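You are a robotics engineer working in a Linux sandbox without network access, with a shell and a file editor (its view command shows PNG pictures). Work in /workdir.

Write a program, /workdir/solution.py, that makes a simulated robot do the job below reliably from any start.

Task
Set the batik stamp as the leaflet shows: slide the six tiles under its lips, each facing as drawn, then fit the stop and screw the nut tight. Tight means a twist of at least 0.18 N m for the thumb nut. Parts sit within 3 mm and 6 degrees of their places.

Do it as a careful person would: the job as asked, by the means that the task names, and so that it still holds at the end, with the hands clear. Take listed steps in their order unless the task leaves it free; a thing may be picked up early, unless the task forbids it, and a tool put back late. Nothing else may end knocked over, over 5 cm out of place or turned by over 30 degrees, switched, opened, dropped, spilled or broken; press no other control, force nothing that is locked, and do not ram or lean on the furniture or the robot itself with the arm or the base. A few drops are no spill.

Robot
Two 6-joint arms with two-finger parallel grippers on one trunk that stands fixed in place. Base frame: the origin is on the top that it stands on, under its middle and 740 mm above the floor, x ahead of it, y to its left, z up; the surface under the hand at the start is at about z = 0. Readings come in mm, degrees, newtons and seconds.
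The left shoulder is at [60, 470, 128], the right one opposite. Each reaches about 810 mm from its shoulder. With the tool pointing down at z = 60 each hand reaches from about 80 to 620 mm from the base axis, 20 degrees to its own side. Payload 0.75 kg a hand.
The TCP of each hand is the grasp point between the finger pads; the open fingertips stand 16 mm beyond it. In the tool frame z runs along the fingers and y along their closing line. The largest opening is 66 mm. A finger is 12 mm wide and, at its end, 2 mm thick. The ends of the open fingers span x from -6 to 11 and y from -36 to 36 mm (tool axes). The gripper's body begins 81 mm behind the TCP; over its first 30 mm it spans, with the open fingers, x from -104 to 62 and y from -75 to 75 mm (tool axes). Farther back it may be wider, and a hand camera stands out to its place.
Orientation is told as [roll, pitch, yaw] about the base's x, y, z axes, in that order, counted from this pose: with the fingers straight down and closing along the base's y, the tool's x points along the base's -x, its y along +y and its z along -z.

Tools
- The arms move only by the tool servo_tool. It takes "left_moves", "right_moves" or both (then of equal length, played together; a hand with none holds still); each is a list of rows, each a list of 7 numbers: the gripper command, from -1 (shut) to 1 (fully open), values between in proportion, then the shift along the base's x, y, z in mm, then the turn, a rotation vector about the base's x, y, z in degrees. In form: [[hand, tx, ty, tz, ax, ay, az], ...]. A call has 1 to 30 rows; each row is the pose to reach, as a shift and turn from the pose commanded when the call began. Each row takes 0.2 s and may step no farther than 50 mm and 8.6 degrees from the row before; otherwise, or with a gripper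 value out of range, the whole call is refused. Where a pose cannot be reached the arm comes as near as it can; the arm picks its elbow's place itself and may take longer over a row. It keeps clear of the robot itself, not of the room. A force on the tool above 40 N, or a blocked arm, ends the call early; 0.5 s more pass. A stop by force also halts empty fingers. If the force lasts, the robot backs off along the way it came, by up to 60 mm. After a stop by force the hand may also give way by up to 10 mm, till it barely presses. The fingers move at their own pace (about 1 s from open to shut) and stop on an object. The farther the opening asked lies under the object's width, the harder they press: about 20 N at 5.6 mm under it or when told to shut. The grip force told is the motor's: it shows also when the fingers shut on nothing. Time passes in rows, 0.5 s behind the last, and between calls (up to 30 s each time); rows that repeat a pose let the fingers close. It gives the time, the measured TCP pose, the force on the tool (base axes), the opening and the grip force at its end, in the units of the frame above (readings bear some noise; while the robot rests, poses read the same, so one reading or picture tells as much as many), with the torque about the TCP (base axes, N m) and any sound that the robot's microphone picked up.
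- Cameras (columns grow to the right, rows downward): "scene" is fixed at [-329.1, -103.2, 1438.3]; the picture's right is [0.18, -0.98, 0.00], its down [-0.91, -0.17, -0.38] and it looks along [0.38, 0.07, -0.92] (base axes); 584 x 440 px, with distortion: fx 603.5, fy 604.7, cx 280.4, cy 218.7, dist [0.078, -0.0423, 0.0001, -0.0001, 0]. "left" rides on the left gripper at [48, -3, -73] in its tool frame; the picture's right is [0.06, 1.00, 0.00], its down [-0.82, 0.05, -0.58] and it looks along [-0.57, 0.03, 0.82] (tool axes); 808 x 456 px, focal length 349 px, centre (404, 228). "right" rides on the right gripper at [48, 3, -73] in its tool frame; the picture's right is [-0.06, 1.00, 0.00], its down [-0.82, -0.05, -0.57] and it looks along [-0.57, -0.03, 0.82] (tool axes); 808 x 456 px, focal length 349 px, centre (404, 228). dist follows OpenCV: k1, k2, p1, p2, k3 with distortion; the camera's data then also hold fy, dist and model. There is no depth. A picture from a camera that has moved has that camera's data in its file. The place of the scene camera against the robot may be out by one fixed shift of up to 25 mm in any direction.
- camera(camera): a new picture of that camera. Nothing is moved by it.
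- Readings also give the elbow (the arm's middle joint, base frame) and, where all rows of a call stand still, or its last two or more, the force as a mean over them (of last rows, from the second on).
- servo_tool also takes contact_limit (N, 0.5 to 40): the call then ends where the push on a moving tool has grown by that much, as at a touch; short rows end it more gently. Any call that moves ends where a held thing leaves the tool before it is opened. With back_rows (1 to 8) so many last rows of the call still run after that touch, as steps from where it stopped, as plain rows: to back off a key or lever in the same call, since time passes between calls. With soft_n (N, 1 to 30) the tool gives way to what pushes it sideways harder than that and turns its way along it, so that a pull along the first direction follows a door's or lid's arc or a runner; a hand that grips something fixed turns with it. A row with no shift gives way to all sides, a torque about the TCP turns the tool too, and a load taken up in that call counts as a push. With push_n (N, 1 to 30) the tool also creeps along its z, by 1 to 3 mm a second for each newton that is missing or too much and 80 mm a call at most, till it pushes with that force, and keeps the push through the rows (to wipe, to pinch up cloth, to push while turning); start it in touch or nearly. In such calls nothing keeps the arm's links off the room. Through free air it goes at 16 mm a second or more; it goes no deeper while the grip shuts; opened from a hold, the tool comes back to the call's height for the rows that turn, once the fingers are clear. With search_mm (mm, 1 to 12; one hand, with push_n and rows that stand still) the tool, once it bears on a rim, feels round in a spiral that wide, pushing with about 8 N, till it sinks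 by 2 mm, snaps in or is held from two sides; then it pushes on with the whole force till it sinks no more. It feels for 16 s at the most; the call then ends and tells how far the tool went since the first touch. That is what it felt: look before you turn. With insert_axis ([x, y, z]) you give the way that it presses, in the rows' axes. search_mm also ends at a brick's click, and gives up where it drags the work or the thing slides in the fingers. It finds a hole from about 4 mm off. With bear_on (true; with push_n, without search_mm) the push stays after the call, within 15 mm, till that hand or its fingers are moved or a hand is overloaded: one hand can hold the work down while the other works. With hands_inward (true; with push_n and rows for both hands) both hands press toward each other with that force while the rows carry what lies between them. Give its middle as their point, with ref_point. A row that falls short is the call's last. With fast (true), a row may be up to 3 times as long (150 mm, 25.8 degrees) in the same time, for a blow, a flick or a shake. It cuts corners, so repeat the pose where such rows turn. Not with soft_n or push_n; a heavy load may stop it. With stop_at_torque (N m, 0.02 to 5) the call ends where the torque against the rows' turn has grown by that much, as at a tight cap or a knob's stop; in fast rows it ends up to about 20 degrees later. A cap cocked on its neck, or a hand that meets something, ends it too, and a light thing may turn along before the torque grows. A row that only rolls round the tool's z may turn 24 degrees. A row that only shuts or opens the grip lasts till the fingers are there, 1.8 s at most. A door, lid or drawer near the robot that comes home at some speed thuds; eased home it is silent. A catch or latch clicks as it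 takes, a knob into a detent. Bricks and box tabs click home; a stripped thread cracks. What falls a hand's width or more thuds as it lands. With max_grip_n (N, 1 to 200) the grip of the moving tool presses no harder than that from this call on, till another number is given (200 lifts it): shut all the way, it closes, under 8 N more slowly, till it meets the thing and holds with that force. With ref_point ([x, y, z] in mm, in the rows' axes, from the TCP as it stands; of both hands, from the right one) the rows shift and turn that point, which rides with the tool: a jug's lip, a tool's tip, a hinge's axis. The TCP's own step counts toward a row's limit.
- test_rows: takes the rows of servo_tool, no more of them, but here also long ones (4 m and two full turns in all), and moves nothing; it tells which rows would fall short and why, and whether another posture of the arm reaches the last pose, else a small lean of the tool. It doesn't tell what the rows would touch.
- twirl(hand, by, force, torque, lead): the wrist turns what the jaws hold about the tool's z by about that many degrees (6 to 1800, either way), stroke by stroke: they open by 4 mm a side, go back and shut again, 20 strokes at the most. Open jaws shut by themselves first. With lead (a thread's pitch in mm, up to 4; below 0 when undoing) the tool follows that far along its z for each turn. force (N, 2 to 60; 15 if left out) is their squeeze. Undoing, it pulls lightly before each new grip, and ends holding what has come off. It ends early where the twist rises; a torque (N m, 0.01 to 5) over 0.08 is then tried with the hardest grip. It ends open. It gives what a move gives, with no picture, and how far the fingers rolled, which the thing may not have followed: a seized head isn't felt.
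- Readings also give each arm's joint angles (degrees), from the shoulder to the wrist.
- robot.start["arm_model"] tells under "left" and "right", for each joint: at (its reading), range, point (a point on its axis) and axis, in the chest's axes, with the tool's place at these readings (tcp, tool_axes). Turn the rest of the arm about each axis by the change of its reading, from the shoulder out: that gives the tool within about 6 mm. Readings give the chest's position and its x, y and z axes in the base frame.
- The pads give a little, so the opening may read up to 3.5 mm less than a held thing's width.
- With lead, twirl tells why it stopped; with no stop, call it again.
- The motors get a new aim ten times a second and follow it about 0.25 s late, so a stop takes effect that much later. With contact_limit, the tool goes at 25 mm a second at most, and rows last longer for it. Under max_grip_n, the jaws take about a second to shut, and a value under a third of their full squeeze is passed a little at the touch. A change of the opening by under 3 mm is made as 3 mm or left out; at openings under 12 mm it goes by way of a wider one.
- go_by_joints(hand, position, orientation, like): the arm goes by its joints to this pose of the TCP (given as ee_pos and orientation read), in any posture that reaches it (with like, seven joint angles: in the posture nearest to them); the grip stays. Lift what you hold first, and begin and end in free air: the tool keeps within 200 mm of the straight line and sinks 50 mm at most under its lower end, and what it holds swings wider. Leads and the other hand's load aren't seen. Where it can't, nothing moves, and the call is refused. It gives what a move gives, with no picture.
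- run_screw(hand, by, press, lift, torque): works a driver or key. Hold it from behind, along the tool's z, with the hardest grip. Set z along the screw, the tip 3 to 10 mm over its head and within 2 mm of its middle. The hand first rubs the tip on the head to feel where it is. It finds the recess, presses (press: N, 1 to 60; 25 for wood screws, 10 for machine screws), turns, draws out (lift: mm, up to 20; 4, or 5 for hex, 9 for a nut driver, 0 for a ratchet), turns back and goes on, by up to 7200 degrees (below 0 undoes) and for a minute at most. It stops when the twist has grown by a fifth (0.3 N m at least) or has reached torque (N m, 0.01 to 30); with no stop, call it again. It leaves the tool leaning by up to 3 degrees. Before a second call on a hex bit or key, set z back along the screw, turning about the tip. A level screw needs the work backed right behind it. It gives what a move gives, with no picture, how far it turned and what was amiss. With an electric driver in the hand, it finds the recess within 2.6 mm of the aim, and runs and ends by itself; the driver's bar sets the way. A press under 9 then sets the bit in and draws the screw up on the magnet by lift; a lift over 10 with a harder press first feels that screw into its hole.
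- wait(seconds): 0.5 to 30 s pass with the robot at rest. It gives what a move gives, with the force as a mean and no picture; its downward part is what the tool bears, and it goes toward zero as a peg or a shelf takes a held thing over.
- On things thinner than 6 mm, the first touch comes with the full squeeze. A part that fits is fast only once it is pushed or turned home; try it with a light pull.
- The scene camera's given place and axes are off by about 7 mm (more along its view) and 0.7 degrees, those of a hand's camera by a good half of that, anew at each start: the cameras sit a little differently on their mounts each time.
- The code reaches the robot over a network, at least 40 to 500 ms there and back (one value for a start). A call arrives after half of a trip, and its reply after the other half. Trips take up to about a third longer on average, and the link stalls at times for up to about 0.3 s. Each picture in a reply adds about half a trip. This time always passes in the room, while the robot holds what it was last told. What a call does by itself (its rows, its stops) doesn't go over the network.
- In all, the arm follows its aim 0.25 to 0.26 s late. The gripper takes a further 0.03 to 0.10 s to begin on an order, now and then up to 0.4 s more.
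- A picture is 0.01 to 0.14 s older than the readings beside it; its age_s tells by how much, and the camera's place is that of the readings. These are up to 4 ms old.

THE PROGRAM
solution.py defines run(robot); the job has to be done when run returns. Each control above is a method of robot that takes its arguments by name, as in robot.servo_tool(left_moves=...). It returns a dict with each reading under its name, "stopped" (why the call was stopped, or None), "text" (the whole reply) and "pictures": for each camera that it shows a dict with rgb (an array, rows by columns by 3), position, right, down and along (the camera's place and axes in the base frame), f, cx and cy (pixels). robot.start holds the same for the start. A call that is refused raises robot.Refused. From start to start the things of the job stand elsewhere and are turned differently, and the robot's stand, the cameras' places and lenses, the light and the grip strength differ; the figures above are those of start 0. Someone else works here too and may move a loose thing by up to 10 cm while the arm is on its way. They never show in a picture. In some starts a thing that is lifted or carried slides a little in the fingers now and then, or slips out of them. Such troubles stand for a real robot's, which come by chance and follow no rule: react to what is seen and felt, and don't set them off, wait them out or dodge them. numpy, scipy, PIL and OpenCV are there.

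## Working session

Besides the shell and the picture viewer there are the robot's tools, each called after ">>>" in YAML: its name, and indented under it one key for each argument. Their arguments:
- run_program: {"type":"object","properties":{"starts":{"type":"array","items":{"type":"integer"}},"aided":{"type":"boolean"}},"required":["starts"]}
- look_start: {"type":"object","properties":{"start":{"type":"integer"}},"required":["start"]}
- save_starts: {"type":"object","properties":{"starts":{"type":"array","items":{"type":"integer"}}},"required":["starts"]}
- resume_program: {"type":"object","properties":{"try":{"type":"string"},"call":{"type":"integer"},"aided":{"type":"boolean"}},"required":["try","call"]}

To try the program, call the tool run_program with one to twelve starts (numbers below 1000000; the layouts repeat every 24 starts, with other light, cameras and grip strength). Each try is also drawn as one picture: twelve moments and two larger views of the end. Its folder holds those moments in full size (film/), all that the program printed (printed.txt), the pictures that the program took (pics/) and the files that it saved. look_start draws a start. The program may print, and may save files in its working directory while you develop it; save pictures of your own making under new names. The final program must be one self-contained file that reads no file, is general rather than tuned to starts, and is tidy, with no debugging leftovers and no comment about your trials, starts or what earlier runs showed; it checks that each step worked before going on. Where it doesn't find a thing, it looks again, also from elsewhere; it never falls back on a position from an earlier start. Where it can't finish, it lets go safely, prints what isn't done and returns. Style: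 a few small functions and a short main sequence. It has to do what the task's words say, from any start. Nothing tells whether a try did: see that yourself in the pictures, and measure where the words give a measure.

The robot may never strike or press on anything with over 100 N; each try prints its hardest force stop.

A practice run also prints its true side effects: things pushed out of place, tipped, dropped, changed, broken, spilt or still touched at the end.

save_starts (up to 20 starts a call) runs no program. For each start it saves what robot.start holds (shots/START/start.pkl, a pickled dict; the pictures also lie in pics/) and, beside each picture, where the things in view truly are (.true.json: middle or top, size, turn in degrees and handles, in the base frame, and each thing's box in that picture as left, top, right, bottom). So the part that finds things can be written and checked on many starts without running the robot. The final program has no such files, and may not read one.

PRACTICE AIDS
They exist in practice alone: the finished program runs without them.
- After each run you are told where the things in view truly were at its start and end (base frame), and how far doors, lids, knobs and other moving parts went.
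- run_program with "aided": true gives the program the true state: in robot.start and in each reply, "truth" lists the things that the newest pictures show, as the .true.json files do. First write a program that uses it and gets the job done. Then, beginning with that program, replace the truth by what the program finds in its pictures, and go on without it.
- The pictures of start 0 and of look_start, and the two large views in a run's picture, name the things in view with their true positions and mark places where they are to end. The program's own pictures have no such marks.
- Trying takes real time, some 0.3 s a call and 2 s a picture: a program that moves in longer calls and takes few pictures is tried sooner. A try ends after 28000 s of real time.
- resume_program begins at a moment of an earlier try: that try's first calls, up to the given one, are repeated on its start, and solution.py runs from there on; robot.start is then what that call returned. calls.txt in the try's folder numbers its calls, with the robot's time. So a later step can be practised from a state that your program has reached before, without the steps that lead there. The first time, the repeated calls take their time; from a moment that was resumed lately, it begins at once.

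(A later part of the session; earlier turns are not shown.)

```bash
cd /workdir && cat src/g_look.py
```

```text
# ---------------------------------------------------------------- looking

def park(bench, arm):
    home = arm.aloft(-25 if arm.side == "left" else 25)
    if abs(arm.q - home).max() > 8:
        arm.move(*route(bench, arm, home))


def go(bench, arm, q):
    """Takes an arm to a posture, with the other one out of the way."""
    park(bench, bench.arms[arm is bench.arms[0]])
    arm.move(*route(bench, arm, q))


def bearing(arm, point):
    x, y = point[:2] - SHOULDER[arm.side][:2]
    return np.degrees(np.arctan2(y, x))


def swing(arm, out=150, first=-5):
    """Swings an arm over its side of the table and yields a picture at each stop."""
    for waist in range(first, 135, 33):
        arm.move(arm.aloft(waist if arm.side == "right" else -waist, out))
        yield arm.picture()
    arm.move(arm.aloft(-25 if arm.side == "left" else 25))


def sweep(bench, out=150, first=-5):
    """Looks for loose parts all over the table."""
    for arm in bench.arms:
        park(bench, arm)
    for arm in bench.arms:
        for view in swing(arm, out, first):
            bench.notice(view)


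def find_roughly(bench):
    """The stamp's and the leaflet's rough poses, from the scene camera or else from the hands."""
    stamp = leaflet = (None, 0.3)
    scene = [View(bench.robot.camera(camera="scene")["pictures"]["scene"])]
    for views in (scene, *map(swing, bench.arms)):
        for view in views:
            stamp = max(stamp, view.locate(stamp_probes(), view.orange()), key=lambda pair: pair[1])
            leaflet = max(leaflet, view.locate(leaflet_probes(), view.printed()), key=lambda pair: pair[1])
        if stamp[1] > 0.55 and leaflet[1] > 0.5:
            break
    if stamp[0] is None or leaflet[0] is None:
        raise Failed("the stamp or the leaflet was not found")
    return stamp[0], leaflet[0]


def sight_stamp(bench, arm, rough):
    """Looks at the whole stamp from above, from several places if need be, and gives the best fit."""
    far = norm(rough[:2, 3] - SHOULDER[arm.side][:2])
    for aside, short in ((0, 200), (-10, 300), (10, 130), (20, 250), (-20, 180)):
        arm.move(arm.aloft(bearing(arm, rough[:, 3]) + aside, np.clip(far - short, 150, 310)))
        view = arm.picture()
        seen, _ = view.locate(stamp_probes(), view.orange())
        guesses = [inv(view.pose) @ seen @ flat(x, 0, yaw) for x in (-12, 0, 12) for yaw in (0, 180)]
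        fit = view.best_fit(STAMP, guesses, (20, 20, 20, 3, 3, 3), (10, 6, 4, 3, 2, 2))
        if fit.share > 0.76 and fit.matched > 290 and norm((seen - rough)[:2, 3]) < 130:
            return fit
    return None


def survey(bench):
    """Finds the stamp, the leaflet and the parts, and calibrates both arms on the stamp."""
    for arm in bench.arms:
        lifted = raised(arm, arm.q, 335, 400)
        arm.move(*[lifted] * int(within_limits(lifted)), arm.aloft(0))
        if not any(arm.find_fingers(view) for view in swing(arm, first=-5)):
            raise Failed(f"the {arm.side} camera does not show its fingers")
    rough, leaflet = find_roughly(bench)
    known = False
    for arm in sorted(bench.arms, key=lambda arm: norm(rough[:2, 3] - SHOULDER[arm.side][:2])):
        fit = sight_stamp(bench, arm, rough)
        if fit and not known:
            flipped = (inv(rough) @ arm.pose @ arm.mount @ fit.pose)[0, 0] < 0
            bench.state[12:], known = (*rough[:2, 3], yaw_of(rough) + 180 * flipped), True
        if fit:
            bench.calibrate(arm, fit)
        arm.move(arm.aloft(-25 if arm.side == "left" else 25))
    if not known:
        raise Failed("the stamp was not seen clearly")
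    bench.leaflet = shift(*(bench.stamp - rough)[:2, 3]) @ leaflet
    sweep(bench)


def fit_part(view, part, places, any_way, blockers):
    """The best fit of a part at one of these poses, and how it has fallen over, if it has."""
    def fitted(fallen, spread):
        guesses = [inv(view.pose) @ place @ (np.eye(4) if fallen is None else fallen) for place in places]
        return view.best_fit(part.kind.shape, guesses, spread, blockers=blockers), fallen

    best = fitted(part.fallen, (10, 10, 6, 0.5, 0.5, 20) if part.fallen is None else (10, 10, 10, 5, 5, 5))
    if best[0].share > 0.68:
        return best
    others = [None, *part.kind.fallen()] if any_way else [part.fallen]
    other = max((fitted(fallen, [15] * 6) for fallen in others), key=lambda pair: pair[0].score)
    return other if other[0].score > 1.3 * best[0].score else best


def measure(bench, arm, part, any_way):
    """Looks at a loose part and gives it as it lies now, or None if it isn't there."""
    view, kind, level = arm.picture(), part.kind, part.pose[2, 3]
    spot = min((spot for spot, _ in view.blobs(kind, level) if part.apart(spot) < (70 if any_way else 30)),
               key=part.apart, default=part.pose[:, 3])
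    if any_way:
        places = [flat(*spot[:2], yaw, level) for yaw in range(0, 360, 30 if kind is not NUT else 40)]
    else:
        offsets = [(0, 0), (4, 4), (4, -4), (-4, 4), (-4, -4), spot[:2] - part.pose[:2, 3]]
        places = [shift(x, y) @ part.pose for x, y in offsets]
    fit, fallen = fit_part(view, part, places, any_way, bench.blockers(view))
    found = fit.share > 0.5 and fit.matched > 25
    pose = fit.pose if fallen is None else fit.pose @ inv(fallen)
    if found and fallen is None and abs((view.pose @ pose)[2, 3]) < 12 and (view.pose @ pose)[2, 2] > 0.998:
        bench.calibrate(arm, fit, stamp=False)
        view.pose = arm.pose @ arm.mount
    bench.parts = [other for other in bench.parts if other is not part]
    bench.notice(view)
    if not found:
        bench.parts = [other for other in bench.parts if other.kind is not kind or other.apart(part.pose[:, 3]) > 25]
        return None
    pose = view.pose @ pose
    if pose[2, 2] > 0.998:
        pose = flat(*pose[:2, 3], yaw_of(pose), pose[2, 3])
    part = Part(kind, pose, fallen=fallen)
    bench.add(part)
    return part


def viewpoints(bench, point):
    """Arms and postures from which a hand camera sees a point well, the easiest first."""
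    distance, options = bench.obstacles(), []
    for arm, height, yaw, tilt in itertools.product(bench.arms, (115, 170, 240), (0, 45, -45, 90, -90), (0, 18, 36)):
        pose = flat(*point[:2], bearing(arm, point), point[2]) @ turn("y", -tilt) @ flat(0, 0, yaw, height) @ DOWN
        q = inverse(arm.side, pose)
        if within_limits(q, 6) and bench.in_the_clear((pose @ arm.mount)[:3, 3], [point + (0, 0, 8)])[0]:
            cost = height / 10 + abs(yaw) / 10 + tilt / 2 + abs(q - arm.q).max() / 12
            options.append((cost + 3 * max(0, 25 - room(arm, q, 66, distance)), arm, q))
    return [option[1:] for option in sorted(options, key=lambda option: option[0]) if option[0] < 110]


def look_at(bench, part):
    """Takes a close look where a part is thought to be. Gives it as it lies, or None."""
    for arm, q in viewpoints(bench, part.pose[:3, 3])[:1]:
        arm.jaw = 1.0
        go(bench, arm, q)
        return measure(bench, arm, part, any_way=True)
    bench.parts = [other for other in bench.parts if other is not part]
    return None


def find(bench, kind, near):
    """A loose part of this kind, first one on the stamp. Searches the table again if there is none."""
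    for search in (None, (150, -5), (320, 10), (240, -20)):
        if search:
            sweep(bench, *search)
        for _ in range(4):
            parts = [part for part in bench.parts if part.kind is kind]
            seen = parts and look_at(bench, min(parts, key=lambda p: p.apart(near) + p.vague / 2 - 20 * p.pose[2, 3]))
            if seen:
                return seen
    raise Failed(f"no {kind.name} was found")


def look_at_held(arm):
    """A picture, from which the pose of the part in the fingers is measured again."""
    view, pads = arm.picture(), shift(3, 0, 10)
    slides = [shift(x, 0, z) for x, z in ((0, 0), (4, 0), (-4, 0), (0, 5))]
    slides += [pads @ turn("y", pivot) @ inv(pads) for pivot in (-24, -12, 12, 24) if arm.kind is not NUT]
    guesses = [inv(arm.mount) @ slide @ arm.held for slide in slides]
    fit = view.best_fit(arm.kind.shape, guesses, (4, 3, 3, 2, 8, 3), anchored=True)
    if fit.share < 0.4 or not arm.holding:
        raise Failed(f"the {arm.kind.name} is not in the fingers as it was")
    arm.held = arm.mount @ fit.pose
    return view


def faces_right(arm):
    """Whether the held tile's design looks more as it should than turned round."""
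    view = arm.picture()
    right, wrong = (view.best_fit(arm.kind.shape, [inv(arm.mount) @ arm.held @ turn("z", yaw)], [2] * 6) for yaw in (0, 180))
    return arm.kind.alike == 180 or right.score > wrong.score


def stamp_in(bench, arm, view):
    """The stamp's pose as this arm sees it from close by, past the part that it may hold."""
    blockers = bench.blockers(view)
    if arm.kind:
        x, y, z = arm.kind.half
        blockers += [(inv(arm.mount) @ arm.held @ shift(z=half[2]), np.add(half, 1))
                     for half in ((x, arm.kind.width / 2, z), (x, y, 1.5))]
    guesses = [inv(view.pose) @ bench.stamp @ shift(x, y) for x in (0, 6, -6) for y in (0, 5, -5)]
    fit = view.best_fit(MOUTH, guesses, (4, 4, 2, 0.4, 0.4, 1), blockers=blockers, anchored=True)
    if fit.share < 0.5 or fit.score < 14:
        raise Failed("the stamp was not seen from close by")
    bench.calibrate(arm, fit)
    view.pose = arm.pose @ arm.mount
    return view.pose @ fit.pose


def on_stud(view, kind, place):
    """The pose of the stop or the nut, if a picture shows it squarely at this place or lower."""
    guesses = [inv(view.pose) @ place @ flat(0, 0, yaw, z) for z in (0, -5) for yaw in (0, 15)]
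    fit = view.best_fit(kind.shape, guesses, (3, 3, 5, 2, 2, 20), anchored=True)
    off = as_step(inv(place) @ view.pose @ fit.pose)
    square = norm(off[3:5]) < 5 and (kind is NUT or abs(off[5]) < 4)
    return view.pose @ fit.pose if fit.share > 0.5 and square and norm(off[:2]) < 3.5 and off[2] < 2.3 else None


def look_at_stud(bench, kind, place):
    """Looks with the arm that sets the stop or the nut. Gives the arm, and the part's pose if it is on the stud."""
    plan = easiest(ways_to_set(bench, kind, place))
    if plan is NO_PLAN:
        raise Failed("no arm reaches the stud")
    arm = plan.arm
    arm.jaw = opening(kind, plan.grasp) / 33 - 1
    go(bench, arm, arm.posture(bench.stamp @ shift(z=HOVER - 10) @ plan.goal @ plan.grasp))
    view = arm.picture()
    return arm, on_stud(view, kind, stamp_in(bench, arm, view) @ place)
```

```bash
cd /workdir && cat src/h_job.py; cat dev/trace.py; cat summ.py lib.py ov.py
```

```text
# ---------------------------------------------------------------- the job

ROUGH, FINE = np.array([2.5, 2.5, 2.5, 2, 2, 2.5]), np.array([1.5, 1.5, 1, 2, 2, 2.5])
AROUND = [(0, 0), (1, 0), (-1, 0), (0, 0.8), (0, -0.8), (2, 0), (-2, 0), (0, 0)]
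NUT_GAP = 38
TIGHT = 0.32    # N m as read: the 0.18 asked for, the joint's friction and a margin


def lift(arm, height=HOVER):
    arm.move(arm.posture(shift(z=height) @ arm.pose), mm=20)


def lift_part(bench, arm):
    """Lifts the held part. A tile that is under the lips is drawn out first."""
    for extra in (0, 3, 6, 10):
        x, y, z = held_in(bench.stamp, arm)[:3]
        if arm.kind not in TILES or x > ENTRY - 2 or abs(y) > 5 or abs(z - FLOOR) > 2.5:
            return lift(arm)
        push(arm, bench.stamp, ENTRY + extra)
    raise Failed(f"the {arm.kind.name} is stuck under the lips")


def let_go(arm):
    """Opens the fingers without dragging the part, and rises."""
    arm.relax()
    arm.set_gap(opening(arm.kind, inv(arm.held)))
    arm.kind = arm.held = None
    lift(arm)


def pick_up(bench, part, plan):
    """Takes a loose part. Tells whether it is in the hand."""
    arm, kind = plan.arm, part.kind
    arm.jaw = opening(kind, plan.grasp) / 33 - 1
    for _ in range(3):
        go(bench, arm, arm.posture(shift(z=HOVER) @ part.pose @ plan.grasp))
        seen = measure(bench, arm, part, any_way=False)
        if not seen:
            return False
        if part.apart(seen.pose[:, 3]) < 8:
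            break
        part = seen
    target = seen.pose @ plan.grasp
    possible = effort(arm, kind, seen.pose, plan.grasp, bench.obstacles(but=[seen])) < np.inf
    arm.tried.append(inverse(arm.side, target))
    if not possible or not arm.settle(shift(z=2 * kind.half[2] - kind.grip_at + 8) @ target, ROUGH):
        return False
    arm.move(arm.posture(target), mm=12)
    arm.settle(target, FINE, tries=3)
    arm.set_gap(0)
    arm.kind, arm.held = kind, inv(arm.pose) @ seen.pose
    if not arm.holding:
        let_go(arm)
        return False
    bench.parts.remove(seen)
    arm.tried.pop()
    lift_part(bench, arm)
    return True


def put_down(bench, arm, pose):
    """Puts the held part on the table."""
    go(bench, arm, arm.posture(shift(z=HOVER) @ pose @ inv(arm.held)))
    arm.settle(shift(z=10) @ pose, ROUGH)
    arm.drive([arm.posture(shift(z=-4) @ pose @ inv(arm.held))], mm=6, relax=False)
    bench.add(Part(arm.kind, shift(*pose[:2, 3])))
    let_go(arm)


def fetch(bench, kind, place):
    """Brings a part of this kind into a hand that can set it, by way of regrasps if need be."""
    settings = ways_to_set(bench, kind, place)
    if easiest(settings) is NO_PLAN:
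        raise Failed(f"no arm can bring the {kind.name} to its place")
    near = SHOULDER[easiest(settings).arm.side]
    for _ in range(10):
        part = find(bench, kind, near)
        plan = plan_for(bench, part, settings if part.fallen is None else ways_to_right(bench, part))
        if plan is NO_PLAN:
            raise Failed(f"the {kind.name} can't be grasped")
        if pick_up(bench, part, plan):
            if plan.final:
                return plan
            put_down(bench, plan.arm, plan.goal)
            near = plan.goal[:, 3]
    raise Failed(f"the {kind.name} could not be picked up")


def hover_over(bench, arm, goal, rise, tolerance):
    """Holds the part where a nod of the shoulder brings it to a goal in the stamp. Gives the stamp's pose."""
    for _ in range(5):
        stamp = stamp_in(bench, arm, look_at_held(arm))
        above = forward(arm.side, arm.nodded(arm.posture(stamp @ goal @ inv(arm.held)), rise)) @ arm.held
        if (abs(as_step(inv(above) @ arm.pose @ arm.held)) < 1.3 * np.array(tolerance)).all():
            break
        arm.settle(above, tolerance)
    return stamp


def held_in(stamp, arm):
    return as_step(inv(stamp) @ arm.pose @ arm.held)


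def press_down(arm, depth):
    arm.drive([arm.nodded(arm.q, -depth)], mm=5, relax=False)


def lower_into(bench, arm, goal, rise, tolerance, shifts):
    """Lowers the held part to a snug place in the stamp, lifting and aiming again where it catches."""
    for x, y in shifts:
        aim = shift(x, y) @ goal
        arm.move(arm.nodded(arm.posture(bench.stamp @ aim @ inv(arm.held)), rise), mm=10)
        stamp = hover_over(bench, arm, aim, rise, tolerance)
        press_down(arm, held_in(stamp, arm)[2] - goal[2, 3] + 4)
        stamp = stamp_in(bench, arm, look_at_held(arm))
        if held_in(stamp, arm)[2] < goal[2, 3] + 1.2:
            return stamp
    raise Failed(f"the {arm.kind.name} does not go in")


def bring(bench, kind, place, above):
    """Fetches a part and holds it so far above its place. Gives the arm and the part's goal."""
    plan = fetch(bench, kind, place)
    arm = plan.arm
    go(bench, arm, arm.posture(bench.stamp @ shift(z=7) @ above @ plan.goal @ inv(arm.held)))
    stamp = stamp_in(bench, arm, look_at_held(arm))
    arm.settle(stamp @ above @ plan.goal, (2, 2, 3, 2, 2, 2))
    return arm, plan.goal


def slide_in(bench, arm, stamp):
    """Slides the seated tile under the lips. The last one pushes the whole row against the end wall."""
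    for extra in (0, 4, 10, 18):
        push(arm, stamp, SEAT - extra - 6 * (bench.tiles_set == len(DESIGN) - 1))
        stamp = stamp_in(bench, arm, look_at_held(arm))
        if held_in(stamp, arm)[0] < SEAT + 1.3:
            return
    raise Failed(f"the {arm.kind.name} does not slide in")


def push(arm, stamp, x):
    """Moves the held tile along the channel to x, bearing lightly on the floor."""
    ways = (0, x - held_in(stamp, arm)[0])
    arm.drive([arm.posture(stamp @ shift(way, 0, -4) @ inv(stamp) @ arm.pose) for way in ways], mm=6, relax=False)


def set_tile(bench, kind, yaw):
    arm, goal = bring(bench, kind, flat(ENTRY, 0, yaw, FLOOR), shift(z=31))
    if not faces_right(arm):
        raise Failed(f"the {kind.name} faces the wrong way")
    stamp = lower_into(bench, arm, goal, 9, (1.2, 0.3, 2, 1.2, 2, 0.8), AROUND[:5])
    slide_in(bench, arm, stamp)
    bench.tiles_set += 1
    let_go(arm)


def fit_stop(bench):
    place = flat(STUD - HOLE, 0, 0, FLOOR)
    if look_at_stud(bench, STOP, place)[1] is not None:
        return
    arm, goal = bring(bench, STOP, place, shift(-22, 0, 38))
    stamp = stamp_in(bench, arm, look_at_held(arm))
    for height in (35, 25):
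        arm.settle(stamp @ shift(3, 0, height) @ goal, (1.5, 1.5, 2, 2, 2, 2))
    stamp = lower_into(bench, arm, shift(z=15) @ goal, 9, (0.5, 0.4, 1.5, 1.2, 1.5, 0.8), AROUND)
    arm.drive([arm.posture(stamp @ shift(z=-4) @ goal @ inv(arm.held))], mm=6, relax=False)
    let_go(arm)
    if look_at_stud(bench, STOP, place)[1] is None:
        bench.add(Part(STOP, bench.stamp @ place))
        raise Failed("the stop does not sit between the rails")


def free_roll(bench, arm, way):
    """How far the last joint can turn one way before the hand comes near something."""
    distance, q = bench.obstacles(), arm.posture(shift(z=20) @ arm.pose)
    angle = arm.q[5]
    while abs(angle + 5 * way) < 163 and room(arm, np.r_[q[:5], angle + 5 * way], NUT_GAP, distance) > 15:
        angle += 5 * way
    return angle


def stroke(bench, arm):
    """Turns the gripped nut as far as the hand can and opens the fingers. Tells whether the nut is tight."""
    last, tight = free_roll(bench, arm, 1), False
    if arm.roll(max(last - 20, arm.q[5]), stop_at_torque=0.12):
        for angle in np.arange(arm.q[5] + 3, min(last, arm.q[5] + 45), 2.5):
            arm.roll(angle)
            tight = arm.twist > TIGHT
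            if tight:
                break
    arm.relax()
    arm.set_gap(NUT_GAP)
    return tight


def regrip(bench, arm, place):
    """Turns the open hand back, looks where the nut is now and grips it there."""
    arm.roll(free_roll(bench, arm, -1))
    nut = on_stud(arm.picture(), NUT, bench.stamp @ place)
    if nut is None:
        raise Failed("the nut is not on the stud")
    arm.settle(round_nut(arm, nut), (1.2, 1.2, 1.2, 2, 2, 30))
    arm.set_gap(0)


def round_nut(arm, nut):
    """The tool's pose for turning the nut, at the hand's present yaw."""
    return flat(*nut[:2, 3], yaw_of(arm.pose @ DOWN), nut[2, 3] + 1) @ grasps(NUT, (0,), (0,))[0]


def screw_nut(bench):
    place = flat(STUD, 0, 0, THREAD_TOP)
    arm, nut = look_at_stud(bench, NUT, place)
    if nut is None:
        arm, goal = bring(bench, NUT, place, shift(-16, 0, 24))
        lower_into(bench, arm, shift(z=1) @ goal, 9, (0.5, 0.4, 1.5, 1.2, 1.5, 5), AROUND)
        arm.kind = arm.held = None
        stroke(bench, arm)
    else:
        arm.move(arm.posture(round_nut(arm, nut)), mm=12)
    for _ in range(40):
        regrip(bench, arm, place)
        if stroke(bench, arm):
            lift(arm)
            if look_at_stud(bench, NUT, flat(STUD, 0, 0, STOP_TOP))[1] is None:
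                raise Failed("the nut is tight, but not down on the stop")
            return
    raise Failed("the nut does not get tight")


def recover(bench):
    """Frees the hands after a mishap, and looks where the part has got to."""
    for arm in bench.arms:
        arm.relax()
        kind = arm.kind
        last = arm.pose @ arm.held if kind else None
        if arm.holding and (kind in TILES or not FLOOR - 3 < last[2, 3] < STUD_TOP - 2):
            lift_part(bench, arm)
            plan = easiest(ways_to_put(bench, Part(kind, last), arm, inv(arm.held), np.eye(4)))
            if plan is NO_PLAN:
                raise Failed(f"there is no spot for the {kind.name}")
            put_down(bench, arm, plan.goal)
        else:
            arm.kind = arm.held = None
            if arm.pose[2, 3] < 125:
                arm.set_gap(arm.gap + 12)
                lift(arm)
            if kind:
                look_for_dropped(bench, kind, last[:3, 3])


def look_for_dropped(bench, kind, point):
    """Looks under the point where a part left the hand: on and beside the stamp, if that is near."""
    x, y, _ = apply(inv(bench.stamp), point)
    places = [shift(*point[:2])]
    if abs(x) < 190 and abs(y) < 90:
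        x = np.clip(x, -110, 110)
        places = [bench.stamp @ shift(x, *yz) for yz in ((0, FLOOR), (65, 0), (-65, 0))] + places
    for place in places:
        seen = look_at(bench, Part(kind, place))
        if seen:
            return
    sweep(bench)


def withdraw(bench):
    for arm in bench.arms:
        park(bench, arm)


def attempt(bench, step, *details):
    """Does a step of the job, trying again after a mishap. Tells whether it worked."""
    for count in range(8):
        try:
            if count:
                recover(bench)
            step(bench, *details)
            return True
        except (Failed, bench.robot.Refused) as why:
            print(f"Trouble in {step.__name__}: {why}")
    return False


def run(robot):
    bench = Bench(robot)
    steps = [("finding the things", survey),
             *((f"tile {n} ({kind.name})", set_tile, kind, yaw) for n, (kind, yaw) in enumerate(DESIGN, 1)),
             ("the stop", fit_stop), ("the nut", screw_nut)]
    while steps and attempt(bench, *steps[0][1:]):
        del steps[0]
    if steps:
        attempt(bench, recover)
        print("Not done:", ", ".join(step[0] for step in steps))
    attempt(bench, withdraw)

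# ---- development hooks
import pickle as _pk, base64 as _b64
np.set_printoptions(precision=1,suppress=True,linewidth=200,floatmode='fixed')
_log=open('trace.txt','w'); _depth=[0]; _clock=[0.0]; _pics=[0]; _calls=[0]; _G=globals()
_RESUME=_G.get('_RESUME')
def _p(*a): print(f'{_calls[0]:3d} {_clock[0]:5.0f}',' '*_depth[0],*a,file=_log,flush=True)
def _f(x):
    if isinstance(x,np.ndarray): return str(as_step(x)) if x.shape==(4,4) else str(x)
    if isinstance(x,Arm): return x.side
    if isinstance(x,Kind): return x.name
    if isinstance(x,Part): return f'<{x.kind.name} {x.pose[:3,3]} {yaw_of(x.pose):.0f}'+(f' lean{np.degrees(np.arccos(x.pose[2,2])):.0f}' if x.pose[2,2]<.999 else '')+('>' if x.fallen is None else f' FALLEN{np.degrees(np.arccos(x.fallen[2,2])):.0f}>')
    if isinstance(x,Plan): return f'<{x.arm and x.arm.side} g{_f(x.grasp)} to {_f(x.goal)} {x.final} {x.effort:.0f}>'
    if isinstance(x,Fit): return f'<fit {x.matched} {x.share:.2f}>'
    if isinstance(x,(Bench,View)) or callable(x): return ''
    if isinstance(x,float): return f'{x:.1f}'
    return str(x)[:60]
def _wrap(owner,name,before=True,after=None):
    get=owner.get if isinstance(owner,dict) else lambda n: getattr(owner,n,None)
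    fn=get(name)
    if fn is None: return
    @functools.wraps(fn)
    def w(*a,**k):
        if before: _p(name,*map(_f,a))
        _depth[0]+=1
        try: r=fn(*a,**k)
        except Exception as e:
            _depth[0]-=1
            if not getattr(e,'_told',0): _p(name,'RAISED',repr(e)); e._told=1
            raise
        _depth[0]-=1
        if after: _p('=',name,after(r,*a))
        return r
    if isinstance(owner,dict): owner[name]=w
    else: setattr(owner,name,w)
class _Proxy:
    def __init__(s,r): s.r=r; s.Refused=r.Refused; s.start=dict(r.start); _RESUME and s.start.update(pictures={h:r.camera(camera=h)['pictures'][h] for h in SHOULDER})
    def __getattr__(s,n):
        def call(**k):
            _calls[0]+=1
            try: out=getattr(s.r,n)(**k)
            except Exception as e: _p('REFUSED',n,e); raise
            _clock[0]=out.get('clock',_clock[0])
            if n=='camera':
                _pics[0]+=1; pic=out['pictures'][k['camera']]
                cv2.imwrite(f'c{_calls[0]:03d}.png',pic['rgb'][...,::-1]); _shots[_calls[0]]={a:b for a,b in pic.items() if a!='rgb'}
                if 'truth' in out: _shots[_calls[0]]['truth']=out['truth']
                _pk.dump(_shots,open('shots.pkl','wb'))
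            else:
                t=[l for l in out['text'].split('\n') if not l.split(':')[0].startswith(('left_','right_','chest','clock'))]
                if n!='servo_tool' or out['stopped'] or any('sound' in l or 'hear' in l for l in t): _p('TEXT',n,{a:b for a,b in k.items() if 'moves' not in a},' | '.join(t)[:700])
            return out
        return call
_shots={}
_best=View.best_fit; _fits=[]
def best_fit(self,shape,guesses,spread,*a,**k):
    f=_best(self,shape,guesses,spread,*a,**k); name=[n for n,s in [('stamp',STAMP),('mouth',MOUTH),('fingers',FINGERS)]+[(x.name,x.shape) for x in KINDS] if s is shape]
    _p('fit',*name,_f(f),as_step(inv(guesses[0])@f.pose)); _fits.append((_calls[0],name[0] if name else '',f.pose,k.get('blockers',()),self.pose))
    _pk.dump(_fits,open('fits.pkl','wb')); return f
View.best_fit=best_fit
_move=Arm.move
def move(self,*stops,**k):
    d=stops[-1]-[self.q,*stops][-2]; _move(self,*stops,**k)
    with np.printoptions(precision=2): _p('move',len(stops),d,'short',stops[-1]-self.q,'play',self.play)
Arm.move=move
_F=lambda arm: f"F{np.array(arm.reply[arm.side+'_force'])} gap {arm.gap}"
_wrap(Arm,'settle',False,lambda r,s,g,*a:f'{r} {as_step(inv(g)@s.pose@(np.eye(4) if s.held is None else s.held))}')
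_wrap(Arm,'set_gap',False,lambda r,s,*a:_F(s))
for _n in 'set_tile fit_stop screw_nut regrip put_down let_go sweep hover_over lower_into recover slide_in tighten look_for_dropped'.split(): _wrap(_G,_n)
_wrap(_G,'survey',True,lambda r,b:f'{b.state} '+' '.join(map(_f,b.parts)))
for _n in 'find plan_for pick_up measure'.split(): _wrap(_G,_n,False,lambda r,*a:_f(r))
_wrap(_G,'press_down',False,lambda r,arm,d:f'{d:.1f} {_F(arm)}')
_wrap(_G,'held_in',False,lambda r,s,arm:f'{r} {_F(arm)}')
_wrap(_G,'look_at_held',False,lambda r,arm:_f(turn("y",180)@arm.held))
_wrap(_G,'stamp_in',False,lambda r,b,arm,v:f'held at {as_step(inv(r)@arm.pose@arm.held)}' if arm.kind else '')
_wrap(_G,'stroke',False,lambda r,b,arm:f'{r} q5 {arm.q[5]:.0f}')
_wrap(Arm,'roll',False,lambda r,arm,a:f'{r} to {a:.0f} at {arm.q[5]:.1f} twist {arm.twist:.2f} {_F(arm)} grip {arm.reply[arm.side+"_finger_force"]}')
_wrap(_G,'on_stud',False,lambda r,v,k,p:'None' if r is None else str(as_step(inv(p)@r)))
# checkpoints: the bench is saved before each step; a resumed run restores it and skips the steps before
_ki=lambda k: KINDS.index(k) if k else None
def _save(b,index):
    d={k:v for k,v in vars(b).items() if k not in('robot','arms','parts')}
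    d['parts']=[(_ki(p.kind),p.pose,p.vague) for p in b.parts]
    arms=[{k:(_ki(v) if k=='kind' else v) for k,v in vars(a).items() if k not in('robot','offsets','reply')} for a in b.arms]
    _pk.dump((index,_calls[0],d,arms),open(f'ckpt{index}.pkl','wb'))
def _restore(b,r):
    index,calls,d,arms=r; b.state[:]=d.pop('state'); b.parts=[Part(KINDS[k],p,v) for k,p,v in d.pop('parts')]; vars(b).update(d); _calls[0]+=calls
    for a,s in zip(b.arms,arms): vars(a).update(s); a.kind=None if a.kind is None else KINDS[a.kind]
_stepno=[0]
def _step(name):
    fn=_G[name]
    @functools.wraps(fn)
    def w(b,*a):
        index={'survey':0,'set_tile':1+(b.tiles_set if not _RESUME or _stepno[0]>=_RESUME[0] else _stepno[0]-1),'fit_stop':7,'screw_nut':8}[name]
        if _RESUME and _stepno[0]<_RESUME[0]:
            _stepno[0]+=1
            if _stepno[0]==_RESUME[0] and _RESUME[2]: _restore(b,_RESUME)
            elif index==0 and not _RESUME[2]: b.tiles_set=6; fn(b,*a)
            return
        if index not in _saved: _saved.add(index); _save(b,index); _p('CKPT',index)
        return fn(b,*a)
    _G[name]=w
_saved=set()
for _n in 'survey set_tile fit_stop screw_nut'.split(): _step(_n)
_run=run
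def run(robot): _run(_Proxy(robot))
# summ.py RUNPREFIX: troubles and key numbers per start
import sys,glob,re
for d in sorted(glob.glob(f'/workdir/runs/{sys.argv[1]}_*'),key=lambda d:int(d.split('start')[1])):
    L=open(d+'/trace.txt').read().split('\n'); L=[l for l in L if l]
    ck=[l.split()[-1] for l in L if 'CKPT' in l]
    tw=[l for l in L if '= roll' in l]; tw=[float(re.search(r'twist (\S+)',l)[1]) for l in tw]
    n=lambda s: sum(s in l for l in L)
    print(d.split('/')[-1],'layout',int(d.split('start')[1])%24,'t',L[-1].split()[1],'ck',ck[-1],'picks',n('pick_up True'),'/',n('pick_up False'),'presses',n('= press_down'),'strokes',n('= stroke'),'twist',max(tw,default=0),'|',open(d+'/printed.txt').read().count('Not done') and 'NOT DONE' or 'ok')
    step=''
    for l in L:
        if 'CKPT' in l: step=l.split()[-1]
        if 'RAISED' in l or 'REFUSED' in l: print('    ',step,re.sub(r'\s+',' ',l.replace('RAISED Failed','').replace('; the commanded pose is now the measured one',''))[:150])
import glob,pickle,json
exec(''.join(open(f).read() for f in sorted(glob.glob('/workdir/src/[a-y]_*.py'))))
np.set_printoptions(precision=2,suppress=True,linewidth=200,sign=' ',floatmode='fixed')
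def rd(r,h):
    T=shift(*r[h+'_ee_pos']); T[:3,:3]=Rotation.from_euler('xyz',r[h+'_orientation'],degrees=True).as_matrix(); return T@DOWN
def draw(v,shape,M,im=None,sc=1,col=(0,255,0),blockers=()):
    if im is None: im=cv2.resize(np.clip(v.rgb[...,::-1],0,255).astype('u1'),None,fx=sc,fy=sc,interpolation=cv2.INTER_CUBIC)
    for u in v.pixels(apply(M,shape.points[v.in_sight(shape,M,blockers)])): cv2.circle(im,tuple(np.rint((u+.5)*sc-.5).astype(int).tolist()),1 if sc>1 else 0,col,-1)
    return im
def shot(run,n):
    p=dict(pickle.load(open(f'/workdir/runs/{run}/shots.pkl','rb'))[n]); p['rgb']=cv2.imread(f'/workdir/runs/{run}/c{n:03d}.png')[...,::-1]; return View(p)
def fits(run,n=None,name=None): return [f for f in pickle.load(open(f'/workdir/runs/{run}/fits.pkl','rb')) if n in(None,f[0]) and name in(None,f[1])]
class _R:
    def __init__(s): s.start=pickle.load(open('/workdir/shots/0/start.pkl','rb'))
def bench_at(run,k):
    f=f'/workdir/runs/{run}/ckpt{k}.pkl'
    index,calls,d,arms=pickle.load(open(f,'rb')); b=Bench(_R())
    b.state[:]=d.pop('state'); b.parts=[Part(KINDS[p[0]],*p[1:]) for p in d.pop('parts')]; vars(b).update(d)
    for a,s in zip(b.arms,arms): vars(a).update(s); a.kind=None if a.kind is None else KINDS[a.kind]
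    return b
# ov.py RUN scale cols calls... : pictures with the last fits of each call drawn in
from lib import *
import sys
run,sc,cols=sys.argv[1],float(sys.argv[2]),int(sys.argv[3]); ims=[]
SH={'stamp':STAMP,'mouth':MOUTH,'fingers':FINGERS,**{k.name:k.shape for k in KINDS}}
for n in map(int,sys.argv[4:]):
    v=shot(run,n); im=np.clip(255*(np.clip(v.rgb[...,::-1],0,255)/255)**.85,0,255).astype('u1').copy()
    last={f[1]:f for f in fits(run,n)}
    for name,f in last.items():
        if name in SH: draw(v,SH[name],f[2],im,col=(0,255,0) if name in('stamp','mouth') else (255,255,0),blockers=f[3])
    im=im[:,130:680]; im=cv2.resize(im,None,fx=sc,fy=sc,interpolation=cv2.INTER_CUBIC); cv2.putText(im,str(n),(5,18),0,.6,(0,0,255),2); ims.append(im)
while len(ims)%cols: ims.append(0*ims[0])
cv2.imwrite('v/a.png',np.vstack([np.hstack(ims[k:k+cols]) for k in range(0,len(ims),cols)]))
```

```bash
cd /workdir && for s in 72 73 74 75 76 77 78 79 80 81 82 83; do echo $s $(grep "fit fingers" runs/018_start$s/trace.txt | tr -s ' '); done; grep -n "" runs/018_start75/trace.txt | grep -v " move " | sed -n 1,110p | cut -c1-220
```

```text
72 3 4 fit fingers <fit 57 0.81> [11.2 6.2 1.3 0.0 0.0 -0.0] 6 9 fit fingers <fit 70 1.00> [12.1 5.4 -4.4 0.0 0.0 -0.0]
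73 4 8 fit fingers <fit 52 0.74> [10.3 2.5 -1.7 -0.0 0.0 0.0] 7 15 fit fingers <fit 45 0.64> [15.3 7.2 -6.1 -0.0 0.0 0.0]
74 3 7 fit fingers <fit 68 0.97> [10.5 6.6 0.2 -0.0 0.0 0.0] 6 14 fit fingers <fit 56 0.80> [ 8.1 7.2 -4.6 0.0 0.0 -0.0]
75 3 5 fit fingers <fit 43 0.61> [ 7.7 1.7 2.6 -0.0 0.0 0.0] 6 9 fit fingers <fit 70 1.00> [12.4 5.1 2.8 0.0 0.0 -0.0]
76 3 5 fit fingers <fit 70 1.00> [15.1 5.3 -3.2 -0.0 0.0 0.0] 6 10 fit fingers <fit 70 1.00> [12.1 7.2 -4.7 -0.0 0.0 0.0]
77 3 5 fit fingers <fit 56 0.80> [ 6.8 4.1 -0.5 0.0 -0.0 -0.0] 6 11 fit fingers <fit 52 0.74> [ 4.9 6.5 0.1 0.0 0.0 -0.0]
78 4 8 fit fingers <fit 69 0.99> [ 9.3 4.5 0.2 -0.0 0.0 0.0] 7 14 fit fingers <fit 61 0.87> [13.8 3.9 -5.8 -0.0 0.0 0.0]
79 3 5 fit fingers <fit 55 0.79> [10.5 2.4 -1.3 -0.0 0.0 0.0] 6 9 fit fingers <fit 70 1.00> [ 6.0 5.2 1.0 0.0 0.0 -0.0]
80 3 5 fit fingers <fit 59 0.84> [ 8.6 -0.4 5.0 -0.0 0.0 0.0] 6 9 fit fingers <fit 65 0.93> [13.7 7.0 -0.0 0.0 0.0 -0.0]
81 3 5 fit fingers <fit 69 0.99> [ 4.7 7.8 -0.3 -0.0 0.0 0.0] 6 10 fit fingers <fit 63 0.90> [ 7.6 2.4 -4.4 0.0 0.0 0.0]
82 3 7 fit fingers <fit 67 0.96> [ 6.8 2.3 -1.6 0.0 0.0 0.0] 6 13 fit fingers <fit 70 1.00> [ 9.7 7.3 -2.7 -0.0 0.0 0.0]
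83 3 6 fit fingers <fit 64 0.91> [13.7 8.5 -1.8 -0.0 0.0 0.0] 7 15 fit fingers <fit 65 0.93> [ 5.6 4.8 3.6 -0.0 0.0 0.0]
1:  0     0  CKPT 0
2:  0     0  survey 
5:  3     5   fit fingers <fit 43 0.61> [ 7.7  1.7  2.6 -0.0  0.0  0.0]
8:  6     9   fit fingers <fit 70 1.00> [12.4  5.1  2.8  0.0  0.0 -0.0]
10:  9    14   fit stamp <fit 575 0.97> [ 21.4   5.8 -10.7   0.5   0.4   3.8]
13: 12    22   fit stamp <fit 582 0.98> [   6.9   -0.4    4.2    0.9    0.1 -178.8]
15: 13    27   sweep 
28: 35    62  = survey [ -0.4  -0.7  -1.4  -0.4   1.6   1.8   0.3  -0.1   0.3   0.0   0.4  -1.9 142.2 101.3 -90.6] <shoot tile [226.8 341.4   0.0] 0> <nut [199.2 215.0   0.0] 0> <stop [258.0  41.9   0.0] 0> <flower tile 
29: 35    62  CKPT 1
30: 35    62  set_tile  shoot tile 0
32: 37    65     fit shoot tile <fit 188 0.71> [ 0.8 -1.9 -2.7  0.3 -0.4 14.6]
33: 37    65    = measure <shoot tile [231.2 332.0  -1.0] 15>
34: 37    65   = find <shoot tile [231.2 332.0  -1.0] 15>
35: 37    65   = plan_for <left g[  3.0   0.0  28.0   0.0 180.0   0.0] to [83.0  0.0 67.0  0.0  0.0  0.0] True 17>
37: 39    69     fit shoot tile <fit 230 0.86> [-0.0  2.9  1.2  0.4 -0.8  0.0]
38: 39    69    = measure <shoot tile [230.2 334.3   0.2] 16>
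40: 40    71    = settle True [ 0.3 -0.3  0.5 -0.1 -0.2 -0.1]
42: 41    73    = settle True [ 0.7  0.5 -0.7  0.0  0.0 -0.0]
43: 42    74    = set_gap F[-1.9  1.2  2.9] gap 29.2
44: 42    74    = held_in [-231.9   89.8    0.2   -0.0    0.0  105.8] F[-1.9  1.2  2.9] gap 29.2
46: 43    76   = pick_up True
48: 45    80    fit shoot tile <fit 182 0.78> [ 2.2  3.5 -6.0  0.9 -3.8 -0.2]
49: 45    80   = look_at_held [ -0.3   2.9 -34.7   0.9  -3.6  -0.2]
50: 45    80    fit mouth <fit 87 1.00> [ 6.7 -1.0  2.5 -0.1 -0.1  0.1]
51: 45    80   = stamp_in held at [79.7  6.9 89.2 -0.1 -3.6 -0.7]
54: 47    84   = settle True [-1.3 -0.2  0.6  0.7 -0.2 -0.1]
55: 48    84   fit shoot tile <fit 165 0.70> [-0.0  0.1 -0.0  0.2  0.1  0.1]
56: 48    84   fit shoot tile <fit 85 0.36> [-0.3 -0.1 -1.0  0.1  0.8  0.2]
57: 48    84   lower_into  left [83.0  0.0 67.0  0.0  0.0  0.0] 9 (1.2, 0.3, 2, 1.2, 2, 0.8) [(0, 0), (1, 0), (-1, 0), (0, 0.8), (0, -0.8)]
59: 49    86    hover_over  left [83.0  0.0 67.0  0.0  0.0  0.0] 9 (1.2, 0.3, 2, 1.2, 2, 0.8)
60: 50    86      fit shoot tile <fit 176 0.73> [ 0.0  0.1 -0.0  0.1  0.0  0.0]
61: 50    86     = look_at_held [ -0.2   3.0 -34.8   1.0  -3.6  -0.1]
62: 50    86      fit mouth <fit 77 0.94> [ 1.4  0.1 -0.2 -0.0 -0.1  0.1]
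63: 50    86     = stamp_in held at [83.9 -0.9 77.8  0.3 -1.3 -0.3]
68: 54    94     = settle True [-0.2 -0.1 -0.6  0.4  0.1 -0.3]
69: 55    94      fit shoot tile <fit 182 0.78> [-0.0  0.0  0.0  0.0 -0.0  0.0]
70: 55    94     = look_at_held [ -0.2   3.0 -34.7   1.0  -3.6  -0.1]
71: 55    94      fit mouth <fit 76 0.84> [ 1.2  0.1 -0.1 -0.0 -0.1 -0.0]
72: 55    94     = stamp_in held at [82.1  0.3 75.2  0.7 -1.0 -0.2]
78: 60   102     = settle True [-0.7  0.2 -1.0  0.4 -0.0 -0.2]
79: 61   102      fit shoot tile <fit 186 0.76> [-0.0  0.0 -0.0  0.1  0.0 -0.0]
80: 61   102     = look_at_held [ -0.3   3.0 -34.7   1.1  -3.5  -0.1]
81: 61   102      fit mouth <fit 75 0.82> [ 0.6  0.2 -0.4 -0.0 -0.1 -0.0]
82: 61   102     = stamp_in held at [82.2  0.6 75.0  0.7 -1.1 -0.2]
86: 64   108     = settle True [ 1.2  0.1 -0.3  0.5 -0.4 -0.2]
87: 65   108      fit shoot tile <fit 180 0.77> [ 0.0 -0.0 -0.0 -0.0 -0.0  0.0]
88: 65   108     = look_at_held [ -0.2   3.0 -34.8   1.1  -3.6  -0.1]
89: 65   108      fit mouth <fit 74 0.84> [ 0.6  0.1 -0.1 -0.0 -0.1  0.0]
90: 65   108     = stamp_in held at [83.4  0.6 75.5  0.7 -1.5 -0.2]
92: 66   110     = settle True [-1.1 -0.1 -1.9  0.5 -0.1 -0.2]
93: 67   110      fit shoot tile <fit 184 0.76> [-0.0  0.0  0.0  0.0  0.0  0.0]
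94: 67   110     = look_at_held [ -0.2   3.0 -34.8   1.1  -3.5  -0.0]
95: 67   110      fit mouth <fit 76 0.81> [ 0.6  0.2 -0.1  0.0 -0.1 -0.0]
96: 67   110     = stamp_in held at [81.6  0.3 73.9  0.7 -1.2 -0.1]
101: 71   117     = settle True [ 0.1 -0.0 -1.2  0.1 -0.6  0.0]
102: 71   117    = held_in [84.2  0.2 74.8  0.3 -1.7  0.0] F[ 0.7 -5.6 -0.5] gap 29.2
103: 72   119    = press_down 11.8 F[-0.5  2.1 -0.2] gap 29.2
104: 73   119     fit shoot tile <fit 190 0.80> [ 0.0 -0.1  0.0 -0.1 -0.1 -0.0]
105: 73   119    = look_at_held [ -0.2   3.0 -34.7   1.0  -3.6  -0.1]
106: 73   119     fit mouth <fit 73 0.78> [ 0.4 -0.2 -0.2  0.0 -0.1 -0.0]
107: 73   119    = stamp_in held at [81.9 -0.0 70.4  0.0 -1.2 -0.1]
108: 73   119    = held_in [81.9 -0.0 70.4  0.0 -1.2 -0.1] F[-0.5  2.1 -0.2] gap 29.2
110: 74   121    hover_over  left [84.0  0.0 67.0  0.0  0.0  0.0] 9 (1.2, 0.3, 2, 1.2, 2, 0.8)
111: 75   121      fit shoot tile <fit 184 0.78> [-0.0  0.0 -0.0  0.1  0.1 -0.0]
112: 75   121     = look_at_held [ -0.2   3.0 -34.8   1.1  -3.6  -0.1]
113: 75   121      fit mouth <fit 84 0.90> [ 0.5  0.1 -0.1 -0.0 -0.3  0.0]
114: 75   121     = stamp_in held at [81.8  0.5 76.8  0.3 -0.5 -0.1]
117: 77   125     = settle True [ 0.2 -0.2 -0.3  0.1 -0.1 -0.1]
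118: 78   125      fit shoot tile <fit 182 0.76> [-0.0 -0.0 -0.0 -0.0  0.0  0.0]
119: 78   125     = look_at_held [ -0.2   3.0 -34.8   1.1  -3.6  -0.1]
120: 78   125      fit mouth <fit 74 0.85> [ 0.4  0.1 -0.0  0.0 -0.1 -0.0]
121: 78   125     = stamp_in held at [83.8  0.3 75.6  0.2 -1.3 -0.1]
122: 78   125    = held_in [83.8  0.3 75.6  0.2 -1.3 -0.1] F[ 0.8 -7.2 -0.7] gap 29.2
123: 79   127    = press_down 12.6 F[-0.4  1.7  0.4] gap 29.2
124: 80   127     fit shoot tile <fit 186 0.81> [ 0.0  0.0  0.0  0.1 -0.1  0.0]
125: 80   127    = look_at_held [ -0.2   3.0 -34.7   1.1  -3.6  -0.0]
126: 80   127     fit mouth <fit 74 0.78> [ 0.4 -0.1 -0.4  0.0 -0.1  0.0]
127: 80   127    = stamp_in held at [81.9  0.1 69.9  0.2 -0.9 -0.0]
128: 80   127    = held_in [81.9  0.1 69.9  0.2 -0.9 -0.0] F[-0.4  1.7  0.4] gap 29.2
130: 81   130    hover_over  left [82.0  0.0 67.0  0.0  0.0  0.0] 9 (1.2, 0.3, 2, 1.2, 2, 0.8)
131: 82   130      fit shoot tile <fit 183 0.77> [-0.0  0.0 -0.0  0.0  0.1  0.0]
132: 82   130     = look_at_held [ -0.2   3.1 -34.8   1.2  -3.6   0.0]
133: 82   130      fit mouth <fit 78 0.86> [ 0.4  0.0  0.2 -0.0 -0.2 -0.0]
134: 82   130     = stamp_in held at [82.8  0.4 74.7  0.3 -1.0  0.0]
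135: 82   130    = held_in [82.8  0.4 74.7  0.3 -1.0  0.0] F[ 1.5 -5.8 -0.9] gap 29.2
136: 83   132    = press_down 11.7 F[-0.4 -0.3  2.2] gap 29.2
137: 84   132     fit shoot tile <fit 187 0.80> [ 0.0 -0.0  0.0 -0.1 -0.1 -0.0]
138: 84   132    = look_at_held [ -0.2   3.0 -34.7   1.1  -3.6  -0.0]
139: 84   132     fit mouth <fit 74 0.77> [ 0.4 -0.2 -0.2  0.0 -0.1  0.0]
140: 84   132    = stamp_in held at [81.0  0.6 71.7  0.0 -0.8 -0.1]
141: 84   132    = held_in [81.0  0.6 71.7  0.0 -0.8 -0.1] F[-0.4 -0.3  2.2] gap 29.2
143: 85   134    hover_over  left [83.0  0.8 67.0  0.0  0.0  0.0] 9 (1.2, 0.3, 2, 1.2, 2, 0.8)
144: 86   134      fit shoot tile <fit 191 0.79> [-0.0  0.0 -0.0  0.0  0.0 -0.1]
145: 86   134     = look_at_held [ -0.3   3.0 -34.7   1.1  -3.6  -0.1]
146: 86   134      fit mouth <fit 84 0.91> [ 0.2  0.1 -0.1  0.1 -0.3  0.1]
147: 86   134     = stamp_in held at [82.0  1.4 76.1  0.2 -0.5 -0.2]
151: 89   140     = settle True [ 1.0 -0.1 -0.2 -0.2 -0.0 -0.3]
152: 90   140      fit shoot tile <fit 186 0.79> [ 0.0 -0.0 -0.0 -0.1 -0.0 -0.0]
153: 90   140     = look_at_held [ -0.2   3.0 -34.7   1.1  -3.6  -0.1]
154: 90   140      fit mouth <fit 75 0.84> [ 0.3 -0.1 -0.1 -0.0 -0.2 -0.0]
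155: 90   140     = stamp_in held at [83.1  0.9 75.7 -0.1 -1.2 -0.3]
156: 90   140    = held_in [83.1  0.9 75.7 -0.1 -1.2 -0.3] F[ 0.3 -2.3 -2.0] gap 29.2
157: 91   142    = press_down 12.7 F[-0.4  0.2  1.9] gap 29.2
158: 92   142     fit shoot tile <fit 186 0.77> [-0.0  0.0  0.1  0.0 -0.0 -0.0]
159: 92   142    = look_at_held [ -0.2   3.0 -34.7   1.1  -3.7  -0.1]
160: 92   142     fit mouth <fit 81 0.83> [ 0.5 -0.0 -0.3  0.0 -0.2 -0.0]
161: 92   142    = stamp_in held at [81.0  1.2 72.0 -0.3 -0.7 -0.3]
162: 92   142    = held_in [81.0  1.2 72.0 -0.3 -0.7 -0.3] F[-0.4  0.2  1.9] gap 29.2
164: 93   144    hover_over  left [83.0 -0.8 67.0  0.0  0.0  0.0] 9 (1.2, 0.3, 2, 1.2, 2, 0.8)
165: 94   144      fit shoot tile <fit 186 0.78> [-0.0  0.1 -0.0  0.1 -0.0  0.1]
```

```bash
cd /workdir && python ov.py 018_start75 1.3 2 3 45 71 73 && grep -n "" runs/018_start75/trace.txt | grep -v " move \|fit \|look_at_held" | sed -n 85,170p | cut -c1-220
```

```text
Traceback (most recent call last):
  File "/workdir/ov.py", line 7, in <module>
    v=shot(run,n); im=np.clip(255*(np.clip(v.rgb[...,::-1],0,255)/255)**.85,0,255).astype('u1').copy()
  File "/workdir/lib.py", line 11, in shot
    p=dict(pickle.load(open(f'/workdir/runs/{run}/shots.pkl','rb'))[n]); p['rgb']=cv2.imread(f'/workdir/runs/{run}/c{n:03d}.png')[...,::-1]; return View(p)
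           ~~~~~~~~~~~~~~~~~~~~~~~~~~~~~~~~~~~~~~~~~~~~~~~~~~~~~~~~^^^
KeyError: 71
```

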